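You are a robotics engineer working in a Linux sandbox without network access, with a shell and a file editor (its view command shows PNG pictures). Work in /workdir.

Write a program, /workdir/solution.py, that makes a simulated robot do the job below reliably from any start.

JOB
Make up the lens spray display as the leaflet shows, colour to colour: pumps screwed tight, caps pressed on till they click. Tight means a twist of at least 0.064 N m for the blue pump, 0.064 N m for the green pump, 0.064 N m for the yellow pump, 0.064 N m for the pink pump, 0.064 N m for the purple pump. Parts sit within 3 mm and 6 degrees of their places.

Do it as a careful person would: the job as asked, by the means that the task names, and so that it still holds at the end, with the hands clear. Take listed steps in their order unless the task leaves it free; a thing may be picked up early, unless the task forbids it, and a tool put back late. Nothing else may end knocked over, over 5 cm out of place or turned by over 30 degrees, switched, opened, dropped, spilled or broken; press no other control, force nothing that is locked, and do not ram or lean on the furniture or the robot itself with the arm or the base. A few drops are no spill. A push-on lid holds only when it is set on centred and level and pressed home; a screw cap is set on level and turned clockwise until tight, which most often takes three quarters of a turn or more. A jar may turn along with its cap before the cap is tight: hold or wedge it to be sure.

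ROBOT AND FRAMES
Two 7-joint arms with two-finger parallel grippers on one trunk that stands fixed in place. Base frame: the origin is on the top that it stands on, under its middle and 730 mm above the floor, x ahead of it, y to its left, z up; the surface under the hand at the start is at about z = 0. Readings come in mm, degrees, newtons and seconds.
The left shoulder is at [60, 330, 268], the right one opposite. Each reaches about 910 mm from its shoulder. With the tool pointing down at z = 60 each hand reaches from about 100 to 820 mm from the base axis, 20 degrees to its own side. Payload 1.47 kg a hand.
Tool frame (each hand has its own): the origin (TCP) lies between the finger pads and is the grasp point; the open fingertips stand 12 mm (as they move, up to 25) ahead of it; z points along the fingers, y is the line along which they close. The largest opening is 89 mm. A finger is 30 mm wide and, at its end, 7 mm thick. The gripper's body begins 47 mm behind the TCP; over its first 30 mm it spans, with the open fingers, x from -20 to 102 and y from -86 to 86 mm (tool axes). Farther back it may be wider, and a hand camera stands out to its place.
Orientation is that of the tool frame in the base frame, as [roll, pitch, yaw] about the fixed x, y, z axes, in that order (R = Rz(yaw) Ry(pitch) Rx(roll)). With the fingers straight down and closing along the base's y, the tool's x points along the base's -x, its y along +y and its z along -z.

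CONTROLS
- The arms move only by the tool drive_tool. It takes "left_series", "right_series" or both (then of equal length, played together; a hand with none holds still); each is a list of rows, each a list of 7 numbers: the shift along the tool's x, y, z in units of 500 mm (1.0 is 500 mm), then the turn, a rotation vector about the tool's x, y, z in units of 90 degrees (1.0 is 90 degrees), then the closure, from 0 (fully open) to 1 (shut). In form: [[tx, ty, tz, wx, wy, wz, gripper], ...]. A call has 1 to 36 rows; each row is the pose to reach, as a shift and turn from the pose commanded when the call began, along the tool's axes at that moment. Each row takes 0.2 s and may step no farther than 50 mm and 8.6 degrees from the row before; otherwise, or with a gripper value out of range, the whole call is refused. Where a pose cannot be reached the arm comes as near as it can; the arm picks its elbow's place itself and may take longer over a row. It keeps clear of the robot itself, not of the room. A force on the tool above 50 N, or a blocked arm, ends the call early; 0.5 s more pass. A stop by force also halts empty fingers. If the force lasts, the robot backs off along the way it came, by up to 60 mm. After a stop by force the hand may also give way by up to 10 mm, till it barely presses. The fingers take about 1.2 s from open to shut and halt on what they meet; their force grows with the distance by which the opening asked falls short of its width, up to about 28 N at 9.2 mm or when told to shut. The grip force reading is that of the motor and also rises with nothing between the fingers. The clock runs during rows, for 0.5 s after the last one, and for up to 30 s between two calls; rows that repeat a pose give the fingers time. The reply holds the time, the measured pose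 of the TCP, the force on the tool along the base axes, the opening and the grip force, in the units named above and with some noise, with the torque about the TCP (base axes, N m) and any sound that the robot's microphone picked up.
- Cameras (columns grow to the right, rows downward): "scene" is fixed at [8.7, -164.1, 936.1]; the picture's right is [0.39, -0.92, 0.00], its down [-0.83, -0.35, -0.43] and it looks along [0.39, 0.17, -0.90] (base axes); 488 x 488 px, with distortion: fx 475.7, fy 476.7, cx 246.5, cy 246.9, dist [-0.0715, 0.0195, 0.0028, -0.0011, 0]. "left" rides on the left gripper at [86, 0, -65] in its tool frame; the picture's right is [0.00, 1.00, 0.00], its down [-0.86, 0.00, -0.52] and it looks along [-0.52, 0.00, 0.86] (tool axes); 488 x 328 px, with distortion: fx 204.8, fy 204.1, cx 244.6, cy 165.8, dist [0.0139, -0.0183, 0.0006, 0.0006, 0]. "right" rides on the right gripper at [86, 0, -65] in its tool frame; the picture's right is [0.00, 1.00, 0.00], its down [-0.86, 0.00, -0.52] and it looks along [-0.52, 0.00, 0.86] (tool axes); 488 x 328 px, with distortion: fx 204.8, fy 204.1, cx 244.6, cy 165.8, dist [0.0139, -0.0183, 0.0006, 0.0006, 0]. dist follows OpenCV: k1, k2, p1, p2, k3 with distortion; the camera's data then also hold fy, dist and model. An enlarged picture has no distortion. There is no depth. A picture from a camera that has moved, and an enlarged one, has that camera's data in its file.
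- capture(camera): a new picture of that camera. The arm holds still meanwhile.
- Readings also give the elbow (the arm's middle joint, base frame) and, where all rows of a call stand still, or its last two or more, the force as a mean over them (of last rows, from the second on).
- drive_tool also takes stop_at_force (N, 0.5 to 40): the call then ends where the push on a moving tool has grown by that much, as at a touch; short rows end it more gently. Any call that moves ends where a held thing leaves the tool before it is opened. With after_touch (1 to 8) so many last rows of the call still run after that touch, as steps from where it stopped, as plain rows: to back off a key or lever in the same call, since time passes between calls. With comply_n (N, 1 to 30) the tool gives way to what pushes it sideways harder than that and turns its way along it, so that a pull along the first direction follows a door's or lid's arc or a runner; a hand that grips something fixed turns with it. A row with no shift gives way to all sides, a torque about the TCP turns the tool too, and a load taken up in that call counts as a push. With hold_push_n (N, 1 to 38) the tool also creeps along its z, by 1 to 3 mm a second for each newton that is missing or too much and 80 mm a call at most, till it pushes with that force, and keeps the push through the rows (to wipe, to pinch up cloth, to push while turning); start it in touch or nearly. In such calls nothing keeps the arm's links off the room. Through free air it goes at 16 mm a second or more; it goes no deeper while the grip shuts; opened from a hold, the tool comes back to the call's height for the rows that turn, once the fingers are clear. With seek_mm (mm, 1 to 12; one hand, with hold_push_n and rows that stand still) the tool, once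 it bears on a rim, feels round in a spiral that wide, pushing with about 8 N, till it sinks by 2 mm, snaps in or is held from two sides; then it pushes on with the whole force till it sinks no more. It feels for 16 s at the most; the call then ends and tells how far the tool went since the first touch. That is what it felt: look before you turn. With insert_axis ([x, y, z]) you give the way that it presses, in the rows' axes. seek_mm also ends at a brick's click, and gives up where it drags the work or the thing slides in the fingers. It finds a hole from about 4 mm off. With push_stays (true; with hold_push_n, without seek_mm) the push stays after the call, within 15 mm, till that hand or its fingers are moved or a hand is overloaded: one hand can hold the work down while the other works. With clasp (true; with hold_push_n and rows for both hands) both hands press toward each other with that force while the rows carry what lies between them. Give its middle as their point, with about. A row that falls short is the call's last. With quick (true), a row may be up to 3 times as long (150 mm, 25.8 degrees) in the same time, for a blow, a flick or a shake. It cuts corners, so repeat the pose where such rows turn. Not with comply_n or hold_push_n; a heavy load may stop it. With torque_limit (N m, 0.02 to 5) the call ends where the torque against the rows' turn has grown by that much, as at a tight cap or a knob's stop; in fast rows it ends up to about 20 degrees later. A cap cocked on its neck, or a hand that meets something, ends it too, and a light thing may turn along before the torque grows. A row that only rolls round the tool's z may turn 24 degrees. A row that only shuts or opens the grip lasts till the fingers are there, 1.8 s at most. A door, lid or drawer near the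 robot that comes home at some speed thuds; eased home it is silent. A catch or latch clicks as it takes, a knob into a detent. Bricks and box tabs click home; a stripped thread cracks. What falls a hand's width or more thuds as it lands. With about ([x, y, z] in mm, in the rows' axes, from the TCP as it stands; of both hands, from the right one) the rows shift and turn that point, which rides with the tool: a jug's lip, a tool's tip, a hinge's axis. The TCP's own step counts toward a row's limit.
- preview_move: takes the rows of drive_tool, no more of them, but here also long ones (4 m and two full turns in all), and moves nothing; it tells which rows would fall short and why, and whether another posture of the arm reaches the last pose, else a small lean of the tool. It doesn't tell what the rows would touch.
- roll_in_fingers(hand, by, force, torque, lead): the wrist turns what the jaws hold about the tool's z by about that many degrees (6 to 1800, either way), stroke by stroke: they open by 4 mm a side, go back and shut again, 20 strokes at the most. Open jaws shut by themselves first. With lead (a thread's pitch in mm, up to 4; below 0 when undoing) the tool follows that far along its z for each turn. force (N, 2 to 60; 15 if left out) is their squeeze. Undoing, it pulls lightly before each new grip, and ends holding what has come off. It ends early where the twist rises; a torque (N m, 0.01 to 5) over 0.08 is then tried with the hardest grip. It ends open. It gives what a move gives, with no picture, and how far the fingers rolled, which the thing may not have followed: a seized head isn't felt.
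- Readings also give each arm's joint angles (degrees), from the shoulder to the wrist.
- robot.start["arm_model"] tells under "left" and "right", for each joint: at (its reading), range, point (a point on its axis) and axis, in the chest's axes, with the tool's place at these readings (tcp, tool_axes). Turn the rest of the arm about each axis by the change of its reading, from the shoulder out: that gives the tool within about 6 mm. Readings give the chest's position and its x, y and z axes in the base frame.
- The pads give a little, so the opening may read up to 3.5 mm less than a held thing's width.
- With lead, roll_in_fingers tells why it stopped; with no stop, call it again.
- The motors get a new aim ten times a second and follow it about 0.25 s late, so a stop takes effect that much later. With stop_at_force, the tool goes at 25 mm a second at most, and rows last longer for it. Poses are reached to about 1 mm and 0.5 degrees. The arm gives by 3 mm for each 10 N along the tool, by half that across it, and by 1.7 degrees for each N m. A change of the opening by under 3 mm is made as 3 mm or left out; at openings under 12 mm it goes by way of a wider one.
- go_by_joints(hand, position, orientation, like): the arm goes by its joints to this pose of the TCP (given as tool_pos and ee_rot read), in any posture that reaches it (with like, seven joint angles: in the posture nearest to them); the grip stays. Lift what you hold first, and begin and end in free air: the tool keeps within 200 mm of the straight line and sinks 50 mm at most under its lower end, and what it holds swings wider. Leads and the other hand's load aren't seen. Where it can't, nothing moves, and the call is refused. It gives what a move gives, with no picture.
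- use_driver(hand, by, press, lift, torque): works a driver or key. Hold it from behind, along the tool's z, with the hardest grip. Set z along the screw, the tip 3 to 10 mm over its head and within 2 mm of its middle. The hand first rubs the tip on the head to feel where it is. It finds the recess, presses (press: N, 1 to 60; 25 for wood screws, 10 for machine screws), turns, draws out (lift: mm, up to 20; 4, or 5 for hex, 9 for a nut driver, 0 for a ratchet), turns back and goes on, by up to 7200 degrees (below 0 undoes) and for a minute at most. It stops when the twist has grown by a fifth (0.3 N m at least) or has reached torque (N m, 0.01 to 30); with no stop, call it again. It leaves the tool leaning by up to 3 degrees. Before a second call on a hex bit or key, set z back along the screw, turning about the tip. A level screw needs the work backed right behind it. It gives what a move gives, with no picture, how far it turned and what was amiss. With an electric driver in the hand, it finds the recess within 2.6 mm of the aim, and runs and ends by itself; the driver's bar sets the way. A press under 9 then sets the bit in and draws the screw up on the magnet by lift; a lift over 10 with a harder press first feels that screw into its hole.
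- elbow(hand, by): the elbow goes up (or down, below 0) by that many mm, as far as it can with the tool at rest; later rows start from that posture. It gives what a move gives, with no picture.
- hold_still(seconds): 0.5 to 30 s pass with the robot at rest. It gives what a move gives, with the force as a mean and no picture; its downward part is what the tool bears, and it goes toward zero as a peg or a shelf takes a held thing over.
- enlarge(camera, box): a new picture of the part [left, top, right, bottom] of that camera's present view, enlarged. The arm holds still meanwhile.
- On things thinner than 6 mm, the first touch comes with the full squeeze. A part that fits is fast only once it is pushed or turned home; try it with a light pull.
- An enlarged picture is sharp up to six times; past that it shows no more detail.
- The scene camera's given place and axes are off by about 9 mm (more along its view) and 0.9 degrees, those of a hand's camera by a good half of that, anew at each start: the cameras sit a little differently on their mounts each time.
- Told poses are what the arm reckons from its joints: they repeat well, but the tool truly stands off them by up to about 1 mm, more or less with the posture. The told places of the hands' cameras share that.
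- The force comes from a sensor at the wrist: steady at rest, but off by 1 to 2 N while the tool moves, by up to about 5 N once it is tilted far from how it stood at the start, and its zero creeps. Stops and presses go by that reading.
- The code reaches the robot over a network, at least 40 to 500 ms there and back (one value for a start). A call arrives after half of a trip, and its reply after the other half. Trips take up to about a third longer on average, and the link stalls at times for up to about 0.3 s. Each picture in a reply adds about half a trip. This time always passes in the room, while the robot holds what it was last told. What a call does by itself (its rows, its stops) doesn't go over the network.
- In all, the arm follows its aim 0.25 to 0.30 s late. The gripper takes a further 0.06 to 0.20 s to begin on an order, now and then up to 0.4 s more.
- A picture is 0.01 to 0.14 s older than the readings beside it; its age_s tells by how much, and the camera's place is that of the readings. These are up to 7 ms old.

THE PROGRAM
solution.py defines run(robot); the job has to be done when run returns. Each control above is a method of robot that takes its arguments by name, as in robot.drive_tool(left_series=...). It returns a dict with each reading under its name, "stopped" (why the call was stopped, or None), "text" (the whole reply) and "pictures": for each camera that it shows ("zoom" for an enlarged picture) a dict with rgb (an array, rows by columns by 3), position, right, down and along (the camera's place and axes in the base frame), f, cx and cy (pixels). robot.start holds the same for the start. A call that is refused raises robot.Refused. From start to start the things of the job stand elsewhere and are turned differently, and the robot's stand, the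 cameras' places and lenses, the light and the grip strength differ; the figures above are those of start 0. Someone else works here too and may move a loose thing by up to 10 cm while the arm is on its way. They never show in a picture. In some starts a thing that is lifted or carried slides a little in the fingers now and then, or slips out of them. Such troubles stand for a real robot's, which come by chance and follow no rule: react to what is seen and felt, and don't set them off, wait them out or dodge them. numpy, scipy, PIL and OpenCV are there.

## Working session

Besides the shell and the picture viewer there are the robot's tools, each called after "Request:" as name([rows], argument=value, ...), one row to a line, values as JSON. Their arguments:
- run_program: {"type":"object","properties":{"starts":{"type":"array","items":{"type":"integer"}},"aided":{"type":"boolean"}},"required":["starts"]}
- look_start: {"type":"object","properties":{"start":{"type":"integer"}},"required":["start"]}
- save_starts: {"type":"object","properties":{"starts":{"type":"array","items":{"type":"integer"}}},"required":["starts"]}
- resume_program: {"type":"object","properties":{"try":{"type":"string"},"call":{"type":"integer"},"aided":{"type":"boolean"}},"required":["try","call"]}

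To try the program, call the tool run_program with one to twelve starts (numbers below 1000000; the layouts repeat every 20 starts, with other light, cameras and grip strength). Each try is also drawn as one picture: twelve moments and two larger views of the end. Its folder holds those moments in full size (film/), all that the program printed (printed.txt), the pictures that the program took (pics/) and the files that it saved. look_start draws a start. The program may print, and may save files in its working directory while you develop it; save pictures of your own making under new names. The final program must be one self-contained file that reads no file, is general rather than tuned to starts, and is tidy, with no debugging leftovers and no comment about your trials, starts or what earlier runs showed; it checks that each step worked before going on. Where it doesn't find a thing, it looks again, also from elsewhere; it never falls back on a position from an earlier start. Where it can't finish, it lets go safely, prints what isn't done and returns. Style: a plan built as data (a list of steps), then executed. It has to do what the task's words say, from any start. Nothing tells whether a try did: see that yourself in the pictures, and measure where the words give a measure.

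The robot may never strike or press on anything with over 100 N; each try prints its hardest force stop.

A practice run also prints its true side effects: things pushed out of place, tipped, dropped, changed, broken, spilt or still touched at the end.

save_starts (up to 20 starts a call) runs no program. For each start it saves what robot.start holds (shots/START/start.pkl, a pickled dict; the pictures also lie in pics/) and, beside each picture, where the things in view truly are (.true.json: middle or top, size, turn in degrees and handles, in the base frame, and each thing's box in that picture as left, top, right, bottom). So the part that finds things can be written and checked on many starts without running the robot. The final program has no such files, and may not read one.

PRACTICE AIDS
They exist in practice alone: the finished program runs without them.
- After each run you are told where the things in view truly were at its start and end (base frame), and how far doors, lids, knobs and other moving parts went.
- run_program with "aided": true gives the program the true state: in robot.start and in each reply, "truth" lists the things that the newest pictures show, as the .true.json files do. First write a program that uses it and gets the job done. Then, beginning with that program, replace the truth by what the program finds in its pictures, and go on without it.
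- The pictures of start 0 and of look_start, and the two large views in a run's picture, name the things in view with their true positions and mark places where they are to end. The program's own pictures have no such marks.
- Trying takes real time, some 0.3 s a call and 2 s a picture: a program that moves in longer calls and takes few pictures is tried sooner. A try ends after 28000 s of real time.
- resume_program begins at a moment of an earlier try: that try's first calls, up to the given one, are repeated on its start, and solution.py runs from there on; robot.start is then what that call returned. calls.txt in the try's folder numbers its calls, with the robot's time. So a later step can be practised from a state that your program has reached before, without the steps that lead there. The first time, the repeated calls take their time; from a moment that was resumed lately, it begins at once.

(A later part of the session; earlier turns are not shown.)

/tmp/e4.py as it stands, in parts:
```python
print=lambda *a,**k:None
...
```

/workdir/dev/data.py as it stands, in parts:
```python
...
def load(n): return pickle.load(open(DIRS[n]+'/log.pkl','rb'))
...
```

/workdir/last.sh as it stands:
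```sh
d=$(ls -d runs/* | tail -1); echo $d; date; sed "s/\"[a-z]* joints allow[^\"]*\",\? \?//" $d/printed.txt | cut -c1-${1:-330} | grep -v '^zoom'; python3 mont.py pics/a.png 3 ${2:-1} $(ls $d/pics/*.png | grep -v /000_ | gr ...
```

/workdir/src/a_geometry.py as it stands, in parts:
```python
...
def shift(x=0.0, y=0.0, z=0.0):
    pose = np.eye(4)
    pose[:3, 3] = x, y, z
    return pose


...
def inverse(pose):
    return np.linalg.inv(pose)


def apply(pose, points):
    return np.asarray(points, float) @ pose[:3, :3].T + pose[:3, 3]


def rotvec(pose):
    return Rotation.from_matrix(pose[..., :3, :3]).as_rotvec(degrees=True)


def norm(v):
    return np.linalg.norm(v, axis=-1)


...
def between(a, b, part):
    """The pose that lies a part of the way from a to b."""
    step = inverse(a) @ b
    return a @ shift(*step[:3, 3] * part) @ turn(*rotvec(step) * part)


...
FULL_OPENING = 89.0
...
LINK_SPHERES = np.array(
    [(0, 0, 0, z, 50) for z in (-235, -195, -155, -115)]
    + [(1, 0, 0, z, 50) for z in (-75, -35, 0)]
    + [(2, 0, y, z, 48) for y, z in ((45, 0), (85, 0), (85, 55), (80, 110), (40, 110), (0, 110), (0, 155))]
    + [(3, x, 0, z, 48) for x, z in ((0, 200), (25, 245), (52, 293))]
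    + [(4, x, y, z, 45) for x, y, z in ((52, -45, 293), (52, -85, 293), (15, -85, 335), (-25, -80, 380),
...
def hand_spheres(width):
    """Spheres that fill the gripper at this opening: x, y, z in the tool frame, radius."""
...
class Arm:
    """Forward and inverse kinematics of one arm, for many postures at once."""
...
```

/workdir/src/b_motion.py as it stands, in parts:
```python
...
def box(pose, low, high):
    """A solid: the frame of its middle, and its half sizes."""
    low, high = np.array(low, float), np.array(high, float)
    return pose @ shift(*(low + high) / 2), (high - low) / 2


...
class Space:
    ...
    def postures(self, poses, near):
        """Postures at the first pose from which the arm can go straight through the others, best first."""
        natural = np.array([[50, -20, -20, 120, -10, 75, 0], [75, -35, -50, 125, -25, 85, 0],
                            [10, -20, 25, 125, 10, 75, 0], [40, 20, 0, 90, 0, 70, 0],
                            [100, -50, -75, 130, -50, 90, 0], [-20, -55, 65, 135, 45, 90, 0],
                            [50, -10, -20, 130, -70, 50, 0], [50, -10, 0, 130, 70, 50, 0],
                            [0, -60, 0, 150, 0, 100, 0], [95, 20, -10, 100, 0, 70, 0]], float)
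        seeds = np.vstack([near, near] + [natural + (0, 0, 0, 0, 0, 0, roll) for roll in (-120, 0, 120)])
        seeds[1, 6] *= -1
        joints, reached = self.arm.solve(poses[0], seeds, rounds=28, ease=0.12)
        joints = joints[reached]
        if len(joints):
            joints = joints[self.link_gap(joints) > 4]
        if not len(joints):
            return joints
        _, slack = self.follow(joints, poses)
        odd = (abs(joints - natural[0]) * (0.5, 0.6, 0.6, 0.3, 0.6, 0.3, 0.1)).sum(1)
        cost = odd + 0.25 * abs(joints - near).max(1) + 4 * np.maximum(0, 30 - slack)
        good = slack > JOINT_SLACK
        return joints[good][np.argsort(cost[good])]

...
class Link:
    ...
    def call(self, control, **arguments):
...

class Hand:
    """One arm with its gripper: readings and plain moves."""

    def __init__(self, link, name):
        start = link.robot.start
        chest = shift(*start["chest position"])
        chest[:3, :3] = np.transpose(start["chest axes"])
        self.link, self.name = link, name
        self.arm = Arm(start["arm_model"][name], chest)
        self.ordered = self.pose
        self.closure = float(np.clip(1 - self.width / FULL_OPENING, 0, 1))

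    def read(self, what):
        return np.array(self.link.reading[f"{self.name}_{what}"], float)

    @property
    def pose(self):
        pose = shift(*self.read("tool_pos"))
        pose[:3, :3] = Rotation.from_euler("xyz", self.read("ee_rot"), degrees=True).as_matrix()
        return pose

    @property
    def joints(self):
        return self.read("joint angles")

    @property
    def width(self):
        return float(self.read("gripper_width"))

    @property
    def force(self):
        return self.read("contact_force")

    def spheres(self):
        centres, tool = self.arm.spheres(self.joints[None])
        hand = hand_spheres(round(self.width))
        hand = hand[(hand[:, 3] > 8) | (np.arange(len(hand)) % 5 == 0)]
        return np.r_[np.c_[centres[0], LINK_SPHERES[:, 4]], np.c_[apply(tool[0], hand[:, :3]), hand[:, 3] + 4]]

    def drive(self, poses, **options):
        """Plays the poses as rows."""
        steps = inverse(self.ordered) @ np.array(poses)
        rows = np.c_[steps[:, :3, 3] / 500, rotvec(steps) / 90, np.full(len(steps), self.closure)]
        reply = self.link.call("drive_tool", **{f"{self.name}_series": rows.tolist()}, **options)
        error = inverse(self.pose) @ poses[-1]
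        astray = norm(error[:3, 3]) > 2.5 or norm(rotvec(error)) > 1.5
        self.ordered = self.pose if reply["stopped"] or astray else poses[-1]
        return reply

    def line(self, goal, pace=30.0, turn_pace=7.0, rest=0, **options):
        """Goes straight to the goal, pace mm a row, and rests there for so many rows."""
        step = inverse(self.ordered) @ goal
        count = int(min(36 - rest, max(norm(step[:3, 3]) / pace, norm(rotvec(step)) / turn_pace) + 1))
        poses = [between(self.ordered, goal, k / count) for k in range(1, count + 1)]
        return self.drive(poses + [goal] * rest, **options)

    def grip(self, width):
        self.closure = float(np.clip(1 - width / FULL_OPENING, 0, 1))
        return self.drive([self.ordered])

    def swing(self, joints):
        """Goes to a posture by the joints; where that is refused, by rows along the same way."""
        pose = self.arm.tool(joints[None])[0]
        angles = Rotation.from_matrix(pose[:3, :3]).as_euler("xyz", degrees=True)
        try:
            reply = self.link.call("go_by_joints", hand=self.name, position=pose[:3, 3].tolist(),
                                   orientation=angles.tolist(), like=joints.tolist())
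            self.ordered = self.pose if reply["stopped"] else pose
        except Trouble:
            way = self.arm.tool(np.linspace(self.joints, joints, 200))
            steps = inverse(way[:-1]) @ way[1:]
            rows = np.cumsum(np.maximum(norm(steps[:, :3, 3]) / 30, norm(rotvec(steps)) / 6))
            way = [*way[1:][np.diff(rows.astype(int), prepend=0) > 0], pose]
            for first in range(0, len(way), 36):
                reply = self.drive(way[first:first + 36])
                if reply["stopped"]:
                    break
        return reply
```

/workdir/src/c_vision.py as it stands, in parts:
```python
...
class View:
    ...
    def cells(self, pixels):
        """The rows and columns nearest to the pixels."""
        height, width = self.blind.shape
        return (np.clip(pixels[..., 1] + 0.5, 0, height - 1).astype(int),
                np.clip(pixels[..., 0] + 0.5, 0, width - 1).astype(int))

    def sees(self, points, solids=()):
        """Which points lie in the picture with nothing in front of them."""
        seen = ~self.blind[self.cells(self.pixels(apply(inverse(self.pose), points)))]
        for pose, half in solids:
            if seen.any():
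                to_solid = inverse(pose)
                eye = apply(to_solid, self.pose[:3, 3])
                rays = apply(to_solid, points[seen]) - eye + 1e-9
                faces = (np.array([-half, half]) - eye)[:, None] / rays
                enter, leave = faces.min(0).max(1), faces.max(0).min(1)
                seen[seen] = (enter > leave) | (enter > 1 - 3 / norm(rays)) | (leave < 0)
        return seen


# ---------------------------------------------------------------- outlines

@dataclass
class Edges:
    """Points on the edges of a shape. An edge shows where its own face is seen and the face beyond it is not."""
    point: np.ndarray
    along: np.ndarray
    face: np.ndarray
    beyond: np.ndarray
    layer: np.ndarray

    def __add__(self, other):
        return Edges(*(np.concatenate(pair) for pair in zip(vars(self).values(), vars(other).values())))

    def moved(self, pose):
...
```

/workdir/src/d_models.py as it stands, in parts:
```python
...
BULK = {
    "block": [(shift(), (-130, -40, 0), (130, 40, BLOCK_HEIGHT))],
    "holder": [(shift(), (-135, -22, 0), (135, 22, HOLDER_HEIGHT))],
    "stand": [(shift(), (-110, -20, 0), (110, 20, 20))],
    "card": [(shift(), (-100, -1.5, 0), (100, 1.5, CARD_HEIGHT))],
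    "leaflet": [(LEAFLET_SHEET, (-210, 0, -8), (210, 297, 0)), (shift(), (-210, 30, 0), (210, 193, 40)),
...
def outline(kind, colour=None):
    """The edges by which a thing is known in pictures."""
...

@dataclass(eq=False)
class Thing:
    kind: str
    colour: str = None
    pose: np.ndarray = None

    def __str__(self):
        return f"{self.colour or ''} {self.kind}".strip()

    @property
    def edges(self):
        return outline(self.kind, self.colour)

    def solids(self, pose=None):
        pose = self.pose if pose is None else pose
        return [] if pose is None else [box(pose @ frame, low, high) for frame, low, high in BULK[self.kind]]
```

View /workdir/pics/a.png

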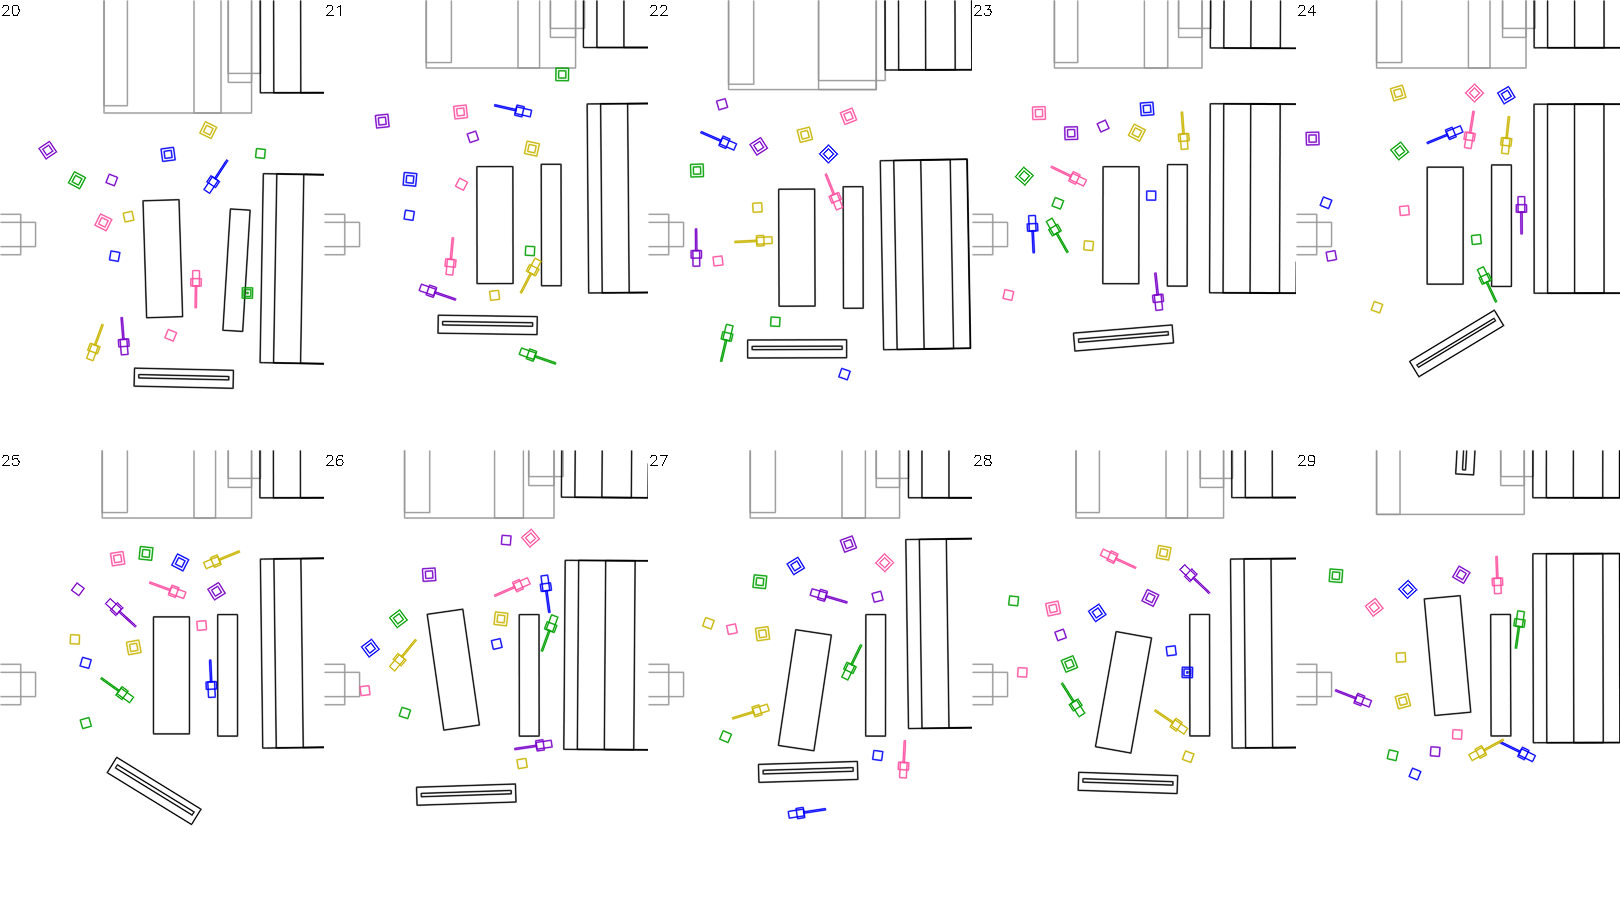

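View /workdir/pics/b.png

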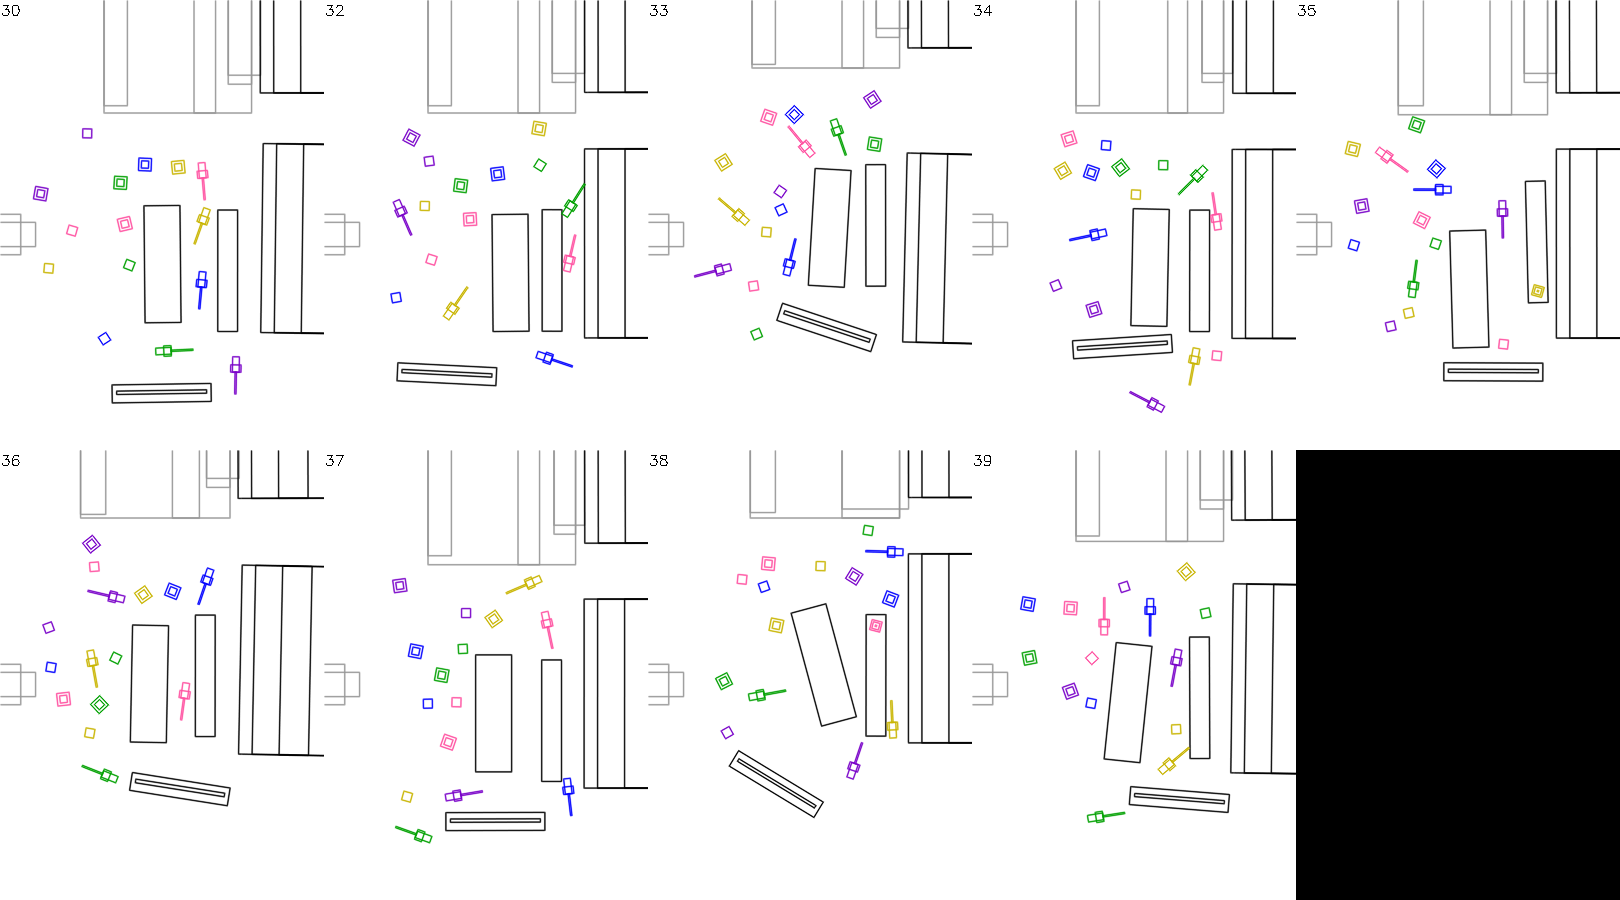

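```bash
cd /workdir; df -h . | tail -1; du -sh runs; ls runs | head -30 | tr '\n' ' '; grep -h -i -E "torque|twist|snap" runs/01*/printed.txt | sed "s/\"[a-z]* joints allow[^\"]*\",\? \?//" | cut -c1-420 | head -24; ls runs/024_start39 runs/024_start39/pics | head -30; cat shots/2/pics/000_scene.true.json | head -c 700
```

```text
/dev/vda        252G  2.1G   80G   3% /
656M	runs
002_start2 003_start2 004_start2 005_start2 006_start2 007_start2 008_start2 009_start2 010_start2 011_start2 012_start2 013_start2 014_start2 015_start2 016_start2 017_start2 018_start2 019_start2 020_start2 021_start2 022_start20 022_start21 022_start23 022_start28 023_start22 023_start24 023_start25 023_start26 023_start27 023_start29 roll 108.3 [317.8  19.8  99.4] err [-0.2 -0.2 -3.1] [  -0.26   -0.07 -148.6 ] w 34.4 0.0 F [ 0.1 -0.1  0.1] M [0.02 0.01 0.  ] j7 84.4 ['fingers rolled: 416.0', 'strokes: 4', 'stopped: the twist at the wrist rose to the torque asked for']
stopped: the twist at the wrist rose to the torque asked for
roll 121.6 [317.7  19.6  99.3] err [-0.1 -0.2 -0.1] [ 0.06 -0.   18.1 ] w 34.4 0.1 F [-0.1 -0.1  0.5] M [ 0.02 -0.02  0.  ] j7 102.6 ['fingers rolled: 8.0', 'strokes: 2', 'stopped: the twist at the wrist rose to the torque asked for']
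stopped: the twist at the wrist rose to the torque asked for
turn 88.2 [319.5  20.8  99.3] err [0. 0. 0.] [0. 0. 0.] w 22.1 26.1 F [ 0.  -0.5  1.4] M [ 0.03 -0.02 -0.01] j7 -26.2 ['stopped in row 8 (right hand): the torque grew by the amount asked; the commanded pose is now the measured one']
press 122.0 [320.7  21.5 126.2] err [0.4 0.1 0.9] [ 0.1  0.  -0.1] w 20.4 26.2 F [-0.4 -1.8  8.4] M [-0.06  0.07  0.02] j7 -127.0 ['heard: snap']
runs/024_start39:
calls.txt
film
film.png
log.pkl
pics
printed.txt
solution.py

runs/024_start39/pics:
000_left.json
000_left.png
000_right.json
000_right.png
000_scene.json
000_scene.png
003_right.json
003_right.png
004_zoom.json
004_zoom.png
005_zoom.json
005_zoom.png
007_left.json
007_left.png
008_zoom.json
008_zoom.png
009_zoom.json
009_zoom.png
013_left.json
013_left.png
{"time_s": 0.0, "things": [{"name": "counter block", "centre": [330.0, -30.0, 14.0], "size": [260.0, 80.0, 28.0], "yaw": -90.0, "tilt": 0, "foot_top_z": [0.0, 28.0], "box": [176, 199, 327, 275]}, {"name": "blue bottle", "centre": [401.0, 178.0, 39.0], "size": [28.0, 28.0, 77.0], "yaw": 44.0, "tilt": 0, "foot_top_z": [0.0, 77.0], "box": [117, 204, 143, 238]}, {"name": "green bottle", "centre": [108.0, 142.0, 39.0], "size": [28.0, 28.0, 77.0], "yaw": -178.0, "tilt": 0, "foot_top_z": [0.0, 77.0], "box": [168, 360, 191, 388]}, {"name": "yellow bottle", "centre": [348.0, 221.0, 39.0], "size": [28.0, 28.0, 77.0], "yaw": -76.0, "tilt": 0, "foot_top_z": [0.0, 77.0], "box": [97, 236, 124, 269]}, {"na
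```

```bash
cd /workdir; for d in 016 017 018 019 020; do echo == $d; sed "s/\"[a-z]* joints allow[^\"]*\",\? \?//" runs/${d}_start2/printed.txt | grep -E "^(turn|push|screw|stroke|press|grip|ins|hold)" | cut -c1-250 | head -22; done; python3 - <<'EOF'
import pickle
L=pickle.load(open('/workdir/runs/024_start39/log.pkl','rb'))
for n,k,r in L[:6]:
    print(n,k,[x for x in r if x not in('pictures',)][:30])
print(L[3][2].get('truth')[:2])
EOF
```

```text
== 016
grip 10.5 [108.  141.9  61.8] err [ 0.  -0.1 -0.2] [ 0.17 -0.2   0.09] w 28.0 25.9 F [-0.3 -0.2  0.8] M [ 0.01 -0.03 -0.01] j7 -161.7 []
strokes: 4
strokes: 2
== 017
grip 121.7 [317.9  20.9  99.7] err [-0.   0.1  0.3] [ 0.02 -0.1  -0.1 ] w 22.7 25.5 F [-0.1 -0.1  1.4] M [0.   0.01 0.  ] j7 -94.6 []
push 123.7 [318.5  21.7  99.4] err [0. 0. 0.] [-0.  0. -0.] w 22.7 25.5 F [-1.3 -2.   8.5] M [-0.08  0.09  0.02] j7 -94.6 []
== 018
grip 84.2 [317.9  20.  105.2] err [-0.5  0.3  0.6] [-0.04 -0.07 -0.1 ] w 22.4 25.8 F [ 0.  -0.1  0.1] M [ 0.02  0.01 -0.01] j7 -159.8 []
push 85.8 [318.8  21.1 105. ] err [0. 0. 0.] [0. 0. 0.] w 22.4 26.3 F [-0.9 -0.9  6.9] M [0.07 0.05 0.01] j7 -160.1 []
turn 88.2 [319.5  20.8  99.3] err [0. 0. 0.] [0. 0. 0.] w 22.1 26.1 F [ 0.  -0.5  1.4] M [ 0.03 -0.02 -0.01] j7 -26.2 ['stopped in row 8 (right hand): the torque grew by the amount asked; the commanded pose is now the measured one']
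press 116.0 [319.7  21.3 127.7] err [0.1 0.2 0.9] [ 0.  0. -0.] w 20.4 25.1 F [ 0.  -0.4  2.8] M [ 0.01 -0.01  0.01] j7 -126.8 []
press 117.5 [320.   21.6 127.6] err [0.4 0.5 1.8] [-0.1  0.  -0. ] w 20.4 26.4 F [-0.2 -0.6  4.6] M [-0.02  0.    0.01] j7 -126.9 []
press 119.0 [320.3  21.4 127.3] err [0. 0. 0.] [-0. -0. -0.] w 20.4 26.1 F [-0.3 -0.4  6.1] M [-0.01  0.02  0.  ] j7 -126.9 []
press 120.5 [320.1  21.7 127.2] err [-0.2  0.3  0.9] [-0. -0. -0.] w 20.4 26.1 F [-0.1 -1.   7.8] M [-0.01 -0.01  0.01] j7 -126.8 []
press 122.0 [320.7  21.5 126.2] err [0.4 0.1 0.9] [ 0.1  0.  -0.1] w 20.4 26.2 F [-0.4 -1.8  8.4] M [-0.06  0.07  0.02] j7 -127.0 ['heard: snap']
press 123.4 [320.6  21.6 126.2] err [0.3 0.2 1.9] [ 0.1  0.  -0. ] w 20.4 25.6 F [-0.4 -2.2 10. ] M [-0.1   0.05  0.02] j7 -126.9 []
press 125.0 [320.7  21.8 126.2] err [0. 0. 0.] [ 0. -0. -0.] w 20.4 25.9 F [-0.6 -3.1 11.9] M [-0.11  0.09  0.02] j7 -126.9 []
press 126.5 [320.8  22.  126.1] err [0.1 0.2 0.9] [ 0. -0. -0.] w 20.4 25.6 F [-1.1 -3.6 13.8] M [-0.16  0.1   0.02] j7 -126.9 []
press 128.1 [320.8  22.2 126.2] err [0.1 0.4 2. ] [ 0. -0. -0.] w 20.4 25.9 F [-1.5 -3.6 15.4] M [-0.16  0.12  0.02] j7 -127.0 []
press 129.6 [320.9  22.3 126.1] err [0. 0. 0.] [-0. -0. -0.] w 20.4 26.0 F [-1.8 -4.  17.2] M [-0.16  0.13  0.02] j7 -127.0 []
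press 131.1 [321.2  22.4 126. ] err [0.3 0.1 0.9] [ 0.  -0.1 -0. ] w 20.4 26.2 F [-2.  -4.3 18.8] M [-0.19  0.12  0.02] j7 -127.0 []
press 132.6 [321.8  22.7 125.4] err [0.9 0.4 1.3] [ 0.  -0.1 -0. ] w 20.4 25.6 F [-2.2 -4.9 19.9] M [-0.2   0.09  0.03] j7 -126.9 []
press 134.1 [321.7  22.9 125.1] err [0.8 0.6 2. ] [ 0.  -0.2 -0. ] w 20.4 26.0 F [-1.8 -5.3 20.3] M [-0.22  0.04  0.02] j7 -126.8 []
press 135.6 [321.7  22.7 123.4] err [0.8 0.4 1.3] [ 0.1 -0.1 -0. ] w 19.9 25.9 F [-1.6 -5.2 19.6] M [-0.26  0.06  0.02] j7 -126.9 []
== 019
grip 100.8 [319.2  21.3  97.2] err [-0.1  0.4 -1.9] [-0.13 -0.26  0.4 ] w 36.1 25.8 F [-0.6 -0.7  3.1] M [-0.02  0.01 -0.23] j7 -160.0 []
turn 0 102.6 [319.3  22.1  96.3] err [0. 0. 0.] [-0.  0.  0.] w 28.3 24.9 F [-1.6  0.4  0.8] M [0.11 0.05 0.04] j7 -130.6 []
turn 0 104.4 [319.7  21.3  96.2] err [ 0.4  -0.8   0.15] [-0.24 -0.18  0.1 ] w 28.3 25.1 F [-0.5  0.3  0.5] M [0.06 0.03 0.07] j7 -100.6 []
turn 0 106.0 [319.4  21.7  96.1] err [ 0.1 -0.4  0.3] [-0.38  0.04  0.1 ] w 28.3 25.2 F [0.3 0.  0.4] M [ 0.03 -0.02  0.15] j7 -70.5 []
turn 0 107.8 [319.7  21.   96.1] err [ 0.4  -1.1   0.55] [-0.3  0.1  0. ] w 28.3 24.8 F [0.8 0.3 0.5] M [ 0.01 -0.1   0.13] j7 -40.7 []
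turn 0 109.5 [319.1  21.6  95.8] err [-0.2  -0.51  0.5 ] [-0.28  0.14  0.1 ] w 28.8 25.1 F [0.9 0.1 2.6] M [-0.02 -0.01  0.31] j7 -10.5 []
turn 0 111.1 [319.5  21.   95.9] err [ 0.2  -1.11  0.85] [ 0.04  0.08 -0.1 ] w 28.8 24.9 F [0.1 0.5 1.1] M [0.   0.   0.22] j7 18.7 []
turn 0 112.8 [318.9  21.9  95.8] err [-0.4  -0.21  1.  ] [-0.   0.   0.1] w 28.8 24.7 F [-1.  -0.6  3.6] M [0.01 0.06 0.3 ] j7 48.9 []
turn 0 114.5 [319.6  21.3  95.5] err [ 0.29 -0.81  0.95] [-0.16  0.18 -0.1 ] w 28.3 25.0 F [ 0.  -0.4  3.4] M [-0.03 -0.03  0.37] j7 78.8 []
turn 0 116.2 [318.9  22.5  95.2] err [-0.41  0.39  0.9 ] [ 0.08 -0.14 -0.3 ] w 28.8 25.2 F [-1.1  0.8  3.7] M [0.04 0.05 0.49] j7 108.2 []
== 020
grip 84.3 [318.1  20.2 114.9] err [-0.2  0.2 -0.2] [-0.04 -0.07  0.1 ] w 23.2 25.9 F [ 0.2 -0.1  0.6] M [0.01 0.02 0.01] j7 -159.7 []
turn 30 86.0 [318.1  20.1 111.1] err [0. 0. 0.] [-0.  0.  0.] w 22.4 25.8 F [ 0.4 -0.5  1.2] M [-0.03  0.04 -0.01] j7 -129.9 []
turn 60 87.7 [318.2  20.3 110.6] err [ 0.1  0.2 -0.5] [-0.22  0.09 -0.1 ] w 22.4 26.6 F [0.1 0.2 3. ] M [0.08 0.   0.  ] j7 -100.2 []
turn 90 89.4 [317.6  20.1 110.4] err [-0.5  0.  -0.7] [-0.01  0.52 -0.3 ] w 22.4 25.8 F [0.2 1.2 3.1] M [0.13 0.06 0.01] j7 -70.8 []
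turn 120 91.0 [317.8  20.  110.1] err [-0.3 -0.1 -1. ] [ 0.2  0.5 -0. ] w 22.4 26.3 F [-0.4  1.2  3.3] M [0.11 0.1  0.02] j7 -40.6 []
turn 150 92.7 [317.6  20.5 109.8] err [-0.5  0.4 -1.3] [0.49 0.32 0.1 ] w 22.4 26.3 F [-0.9  1.4  4.9] M [0.1  0.16 0.02] j7 -10.6 []
turn 180 94.4 [317.5  20.6 109.5] err [-0.6  0.5 -1.6] [ 0.62  0.21 -0.2 ] w 22.4 25.8 F [-0.7  2.1  4.6] M [0.08 0.1  0.02] j7 19.2 []
turn 210 96.1 [317.9  21.2 109.1] err [-0.2  1.1 -2. ] [ 0.5 -0.3 -0.2] w 22.4 26.0 F [0.7 2.3 2.3] M [ 0.23 -0.03  0.02] j7 49.2 []
turn 240 97.8 [318.5  21.3 108.8] err [0. 0. 0.] [ 0. -0.  0.] w 22.4 26.2 F [-0.1  2.1  4. ] M [0.15 0.05 0.01] j7 79.5 []
turn 270 99.5 [318.6  21.1 108.6] err [ 0.1 -0.2 -0.2] [ 0.03  0.07 -0.1 ] w 22.4 25.9 F [0.7 2.4 2.4] M [ 0.2  -0.03  0.01] j7 109.4 []
turn 300 101.2 [318.6  20.3 108.4] err [ 0.1 -1.  -0.4] [ 0.17 -0.13 -0.  ] w 22.4 26.2 F [-0.1  1.5  5. ] M [0.1  0.04 0.01] j7 139.4 []
grip 110.6 [318.5  19.6 106.4] err [ 0.  -0.4 -2. ] [ 0.28  0.34 -0.3 ] w 22.4 25.6 F [ 0.3 -0.3  0.5] M [0.06 0.07 0.01] j7 -159.6 []
turn 330 112.2 [317.7  20.6 105.8] err [0. 0. 0.] [ 0.  0. -0.] w 22.4 26.4 F [-1.3 -0.6  4.1] M [-0.04  0.13  0.01] j7 -129.5 []
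turn 360 113.9 [317.6  21.  105.6] err [-0.1  0.4 -0.2] [-0.11 -0.22  0.1 ] w 22.4 26.0 F [-1.7  0.3  4.1] M [0.02 0.07 0.02] j7 -99.3 []
turn 390 115.6 [318.1  21.3 105.5] err [ 0.4  0.7 -0.3] [-0.02  0.01 -0.1 ] w 22.4 25.6 F [-0.4  1.2  3.2] M [0.06 0.06 0.02] j7 -69.7 []
turn 420 117.3 [318.   21.3 105.2] err [ 0.3  0.7 -0.6] [-0.2  0.2  0.1] w 22.4 25.8 F [-0.6  1.5  3.7] M [0.12 0.09 0.01] j7 -39.6 []
turn 450 119.1 [317.9  21.7 104.8] err [ 0.2  1.1 -1. ] [-0.22  0.21 -0.1 ] w 22.4 26.0 F [-1.   1.4  3.8] M [0.05 0.1  0.01] j7 -9.5 []
turn 480 120.8 [318.2  21.5 104.6] err [ 0.5  0.9 -1.2] [ 0.11  0.32 -0.  ] w 22.4 25.6 F [-0.1  2.8  3.1] M [0.21 0.04 0.02] j7 20.2 []
turn 510 122.4 [319.   21.4 104.3] err [ 1.3  0.8 -1.5] [ 0.4  0.1 -0. ] w 22.4 26.1 F [0.4 2.4 3.1] M [0.21 0.04 0.01] j7 49.7 []
turn 540 124.1 [319.1  21.3 103.9] err [ 1.4  0.7 -1.9] [0.51 0.12 0.2 ] w 22.4 26.2 F [0.2 1.2 3.9] M [0.18 0.1  0.01] j7 80.2 []
turn 570 125.8 [319.1  21.1 103.7] err [0. 0. 0.] [ 0. -0.  0.] w 22.4 26.0 F [1.2 0.9 3.5] M [ 0.11 -0.1   0.  ] j7 110.4 []
turn 600 127.5 [318.7  20.8 103.4] err [-0.4 -0.3 -0.3] [ 0.23  0.07 -0.4 ] w 22.4 26.1 F [-0.5  0.9  4. ] M [ 0.15 -0.03  0.01] j7 140.3 []
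start {} ['stopped', 'text', 't', 'left_tool_pos', 'left_ee_rot', 'left_contact_force', 'left_moment', 'left_gripper_width', 'left_gripper_force', 'left_joint angles', 'left_elbow', 'right_tool_pos', 'right_ee_rot', 'right_contact_force', 'right_moment', 'right_gripper_width', 'right_gripper_force', 'right_joint angles', 'right_elbow', 'chest position', 'chest axes', 'truth', 'arm_model']
go_by_joints {'hand': 'right', 'position': [330.00000000000006, -326.59366478930053, 321.05375277485086], 'orientation': [180.0, -10.000000000000002, -90.0], 'like': [38.313384082486486, -43.58976012705723, -19.049648405874102, 135.4098493953082, -22.07899334908738, 90.92242051124255, 115.25638828974398]} ['stopped', 'text', 't', 'left_tool_pos', 'left_ee_rot', 'left_contact_force', 'left_moment', 'left_gripper_width', 'left_gripper_force', 'left_joint angles', 'left_elbow', 'right_tool_pos', 'right_ee_rot', 'right_contact_force', 'right_moment', 'right_gripper_width', 'right_gripper_force', 'right_joint angles', 'right_elbow', 'chest position', 'chest axes', 'truth']
capture {'camera': 'right'} ['stopped', 'text', 'taken', 'truth']
enlarge {'camera': 'right', 'box': [0, 0, 298, 200]} ['stopped', 'text', '1.52 times; it has an f, cx and cy of its own', 'truth']
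enlarge {'camera': 'right', 'box': [190, 0, 488, 200]} ['stopped', 'text', '1.53 times; it has an f, cx and cy of its own', 'truth']
go_by_joints {'hand': 'left', 'position': [533.501069539496, 115.66443162269167, 327.516882419387], 'orientation': [-179.99999999999972, -21.999999999999, 165.0], 'like': [7.366602589084762, 35.52159117582758, 28.730228459364792, 52.72724607513927, -10.109287636976747, 116.21970180871593, -163.3809938072023]} ['stopped', 'text', 't', 'left_tool_pos', 'left_ee_rot', 'left_contact_force', 'left_moment', 'left_gripper_width', 'left_gripper_force', 'left_joint angles', 'left_elbow', 'right_tool_pos', 'right_ee_rot', 'right_contact_force', 'right_moment', 'right_gripper_width', 'right_gripper_force', 'right_joint angles', 'right_elbow', 'chest position', 'chest axes', 'truth']
[{'name': 'counter block', 'centre': [346.0, -41.0, 14.0], 'size': [260.0, 80.0, 28.0], 'yaw': -96.0, 'tilt': 0, 'foot_top_z': [0.0, 28.0]}, {'name': 'blue bottle', 'centre': [123.0, 179.0, 39.0], 'size': [28.0, 28.0, 77.0], 'yaw': -99.0, 'tilt': 0, 'foot_top_z': [0.0, 77.0]}]
```

```bash
cd /workdir; python3 - <<'EOF'
import re
s=open('src/b_motion.py').read()
i=s.index('class Hand:')
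s=s[:i]+'''class Hand:
    """One arm with its gripper and camera: readings and plain moves."""

    def __init__(self, link, name):
        start = link.robot.start
        chest = shift(*start["chest position"])
        chest[:3, :3] = np.transpose(start["chest axes"])
        self.link, self.name = link, name
        self.arm = Arm(start["arm_model"][name], chest)
        self.closure = float(np.clip(1 - self.width / FULL_OPENING, 0, 1))
        self.mount = None       # the camera's pose in the tool frame
        self.cast = None        # the camera's colour cast
        self.parked = None      # the spheres that the arm fills when it is out of the way
        self.load = None        # the thing in the fingers
        self.grasp = None       # the tool's pose in that thing's frame

    def read(self, what):
        return np.array(self.link.reading[f"{self.name}_{what}"], float)

    @property
    def pose(self):
        pose = shift(*self.read("tool_pos"))
        pose[:3, :3] = Rotation.from_euler("xyz", self.read("ee_rot"), degrees=True).as_matrix()
        return pose

    @property
    def joints(self):
        return self.read("joint angles")

    @property
    def width(self):
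        return float(self.read("gripper_width"))

    @property
    def push(self):
        """How hard the tool presses downward."""
        return float(self.read("contact_force")[2])

    def spheres(self):
        centres, tool = self.arm.spheres(self.joints[None])
        hand = hand_spheres(round(self.width))
        hand = hand[(hand[:, 3] > 8) | (np.arange(len(hand)) % 5 == 0)]
        return np.r_[np.c_[centres[0], LINK_SPHERES[:, 4]], np.c_[apply(tool[0], hand[:, :3]), hand[:, 3] + 4]]

    def drive(self, poses, **options):
        """Plays the poses as rows."""
        steps = inverse(self.pose) @ np.array(poses)
        rows = np.c_[steps[:, :3, 3] / 500, rotvec(steps) / 90, np.full(len(steps), self.closure)]
        return self.link.call("drive_tool", **{f"{self.name}_series": rows.round(6).tolist()}, **options)

    def line(self, *goals, pace=30.0, turn_pace=7.0, **options):
        """Goes straight through the goals, at most pace mm and turn_pace degrees a row."""
        poses = []
        for a, b in zip((self.pose, *goals), goals):
            step = inverse(a) @ b
            count = int(max(norm(step[:3, 3]) / pace, norm(rotvec(step)) / turn_pace)) + 1
            poses += [between(a, b, k / count) for k in range(1, count + 1)]
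        return self.rows(poses, **options)

    def rows(self, poses, **options):
        """Plays any number of rows, till one is stopped."""
        for first in range(0, len(poses), 36):
            reply = self.drive(poses[first:first + 36], **options)
            if reply["stopped"]:
                break
        return reply

    def rise(self, height, **options):
        return self.line(shift(z=height) @ self.pose, **options)

    def grip(self, width):
        self.closure = float(np.clip(1 - width / FULL_OPENING, 0, 1))
        return self.drive([self.pose])

    def swing(self, joints):
        """Goes to a posture by the joints; where that is refused, by rows along the same way."""
        pose = self.arm.tool(joints[None])[0]
        angles = Rotation.from_matrix(pose[:3, :3]).as_euler("xyz", degrees=True)
        try:
            return self.link.call("go_by_joints", hand=self.name, position=pose[:3, 3].tolist(),
                                  orientation=angles.tolist(), like=joints.tolist())
        except Trouble:
            way = self.arm.tool(np.linspace(self.joints, joints, 200))
            steps = inverse(way[:-1]) @ way[1:]
            rows = np.cumsum(np.maximum(norm(steps[:, :3, 3]) / 30, norm(rotvec(steps)) / 6))
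            return self.rows([*way[1:][np.diff(rows.astype(int), prepend=0) > 0], pose])
'''
s=s.replace('''        cost = odd + 0.25 * abs(joints - near).max(1) + 4 * np.maximum(0, 30 - slack)
''','''        cost = odd + 0.25 * abs(joints - near).max(1) + 4 * np.maximum(0, 30 - slack)
        cost += 4 * np.maximum(0, 30 - abs(joints[:, 5]))
''')
open('src/b_motion.py','w').write(s)

s=open('src/c_vision.py').read()
s=s.replace('''        seen = ~self.blind[self.cells(self.pixels(apply(inverse(self.pose), points)))]
        for pose, half in solids:
            if seen.any():
                to_solid = inverse(pose)
                eye = apply(to_solid, self.pose[:3, 3])
                rays = apply(to_solid, points[seen]) - eye + 1e-9
                faces = (np.array([-half, half]) - eye)[:, None] / rays
                enter, leave = faces.min(0).max(1), faces.max(0).min(1)
                seen[seen] = (enter > leave) | (enter > 1 - 3 / norm(rays)) | (leave < 0)
        return seen
''','''        seen = ~self.blind[self.cells(self.pixels(apply(inverse(self.pose), points)))]
        seen[seen] = unhidden(self.pose[:3, 3], points[seen], solids)
        return seen

    def box_round(self, points):
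        """The part of the picture, of its own shape, that holds the points."""
        pixels, size = self.pixels(apply(inverse(self.pose), points)), np.array(self.blind.shape[::-1])
        half = size / 2 * np.clip(((np.ptp(pixels, axis=0) + 16) / size).max(), 1 / 6, 1)
        middle = np.clip((pixels.min(0) + pixels.max(0)) / 2, half, size - half)
        return np.r_[middle - half, middle + half].round().astype(int).tolist()


def unhidden(eyes, points, solids):
    """Which lines of sight from the eyes to the points pass all the solids."""
    eyes, points = np.broadcast_arrays(eyes, points)
    seen = np.ones(len(points), bool)
    for pose, half in solids:
        if seen.any():
            to_solid = inverse(pose)
            eye = apply(to_solid, eyes[seen])
            rays = apply(to_solid, points[seen]) - eye + 1e-9
            faces = (np.array([[-half], [half]]) - eye) / rays
            enter, leave = faces.min(0).max(1), faces.max(0).min(1)
            seen[seen] = (enter > leave) | (enter > 1 - 3 / norm(rays)) | (leave < 0)
    return seen
''')
open('src/c_vision.py','w').write(s)

s=open('src/d_models.py').read()
i=s.index('@dataclass(eq=False)')
s=s[:i]+'''@dataclass(eq=False)
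class Thing:
    kind: str
    colour: str = None
    pose: np.ndarray = None
    base: "Thing" = None        # what it is fixed to, and so moves with
    lost: bool = True           # whether it has to be looked for

    def __str__(self):
        return f"{self.colour or ''} {self.kind}".strip()

    @property
    def edges(self):
        return outline(self.kind, self.colour)

    @property
    def corners(self):
        """The corners of its bulk, in its own frame."""
        return np.vstack([apply(frame, list(product(*zip(low, high)))) for frame, low, high in BULK[self.kind]])

    def solids(self, pose=None):
        pose = self.pose if pose is None else pose
        return [] if pose is None else [box(pose @ frame, low, high) for frame, low, high in BULK[self.kind]]

    def spheres(self):
        """Small spheres along the edges of its bulk, in its own frame."""
        points = []
        for corners in self.corners.reshape(-1, 8, 3):
            for a, b in ((a, a + step) for a in range(8) for step in (1, 2, 4) if not a & step):
                points += list(np.linspace(corners[a], corners[b], int(norm(corners[a] - corners[b]) / 14) + 2))
        points = np.unique(np.round(points, 1), axis=0)
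        return np.c_[points, np.zeros(len(points))]
'''
open('src/d_models.py','w').write(s)
EOF
```

```text
(no output)
```

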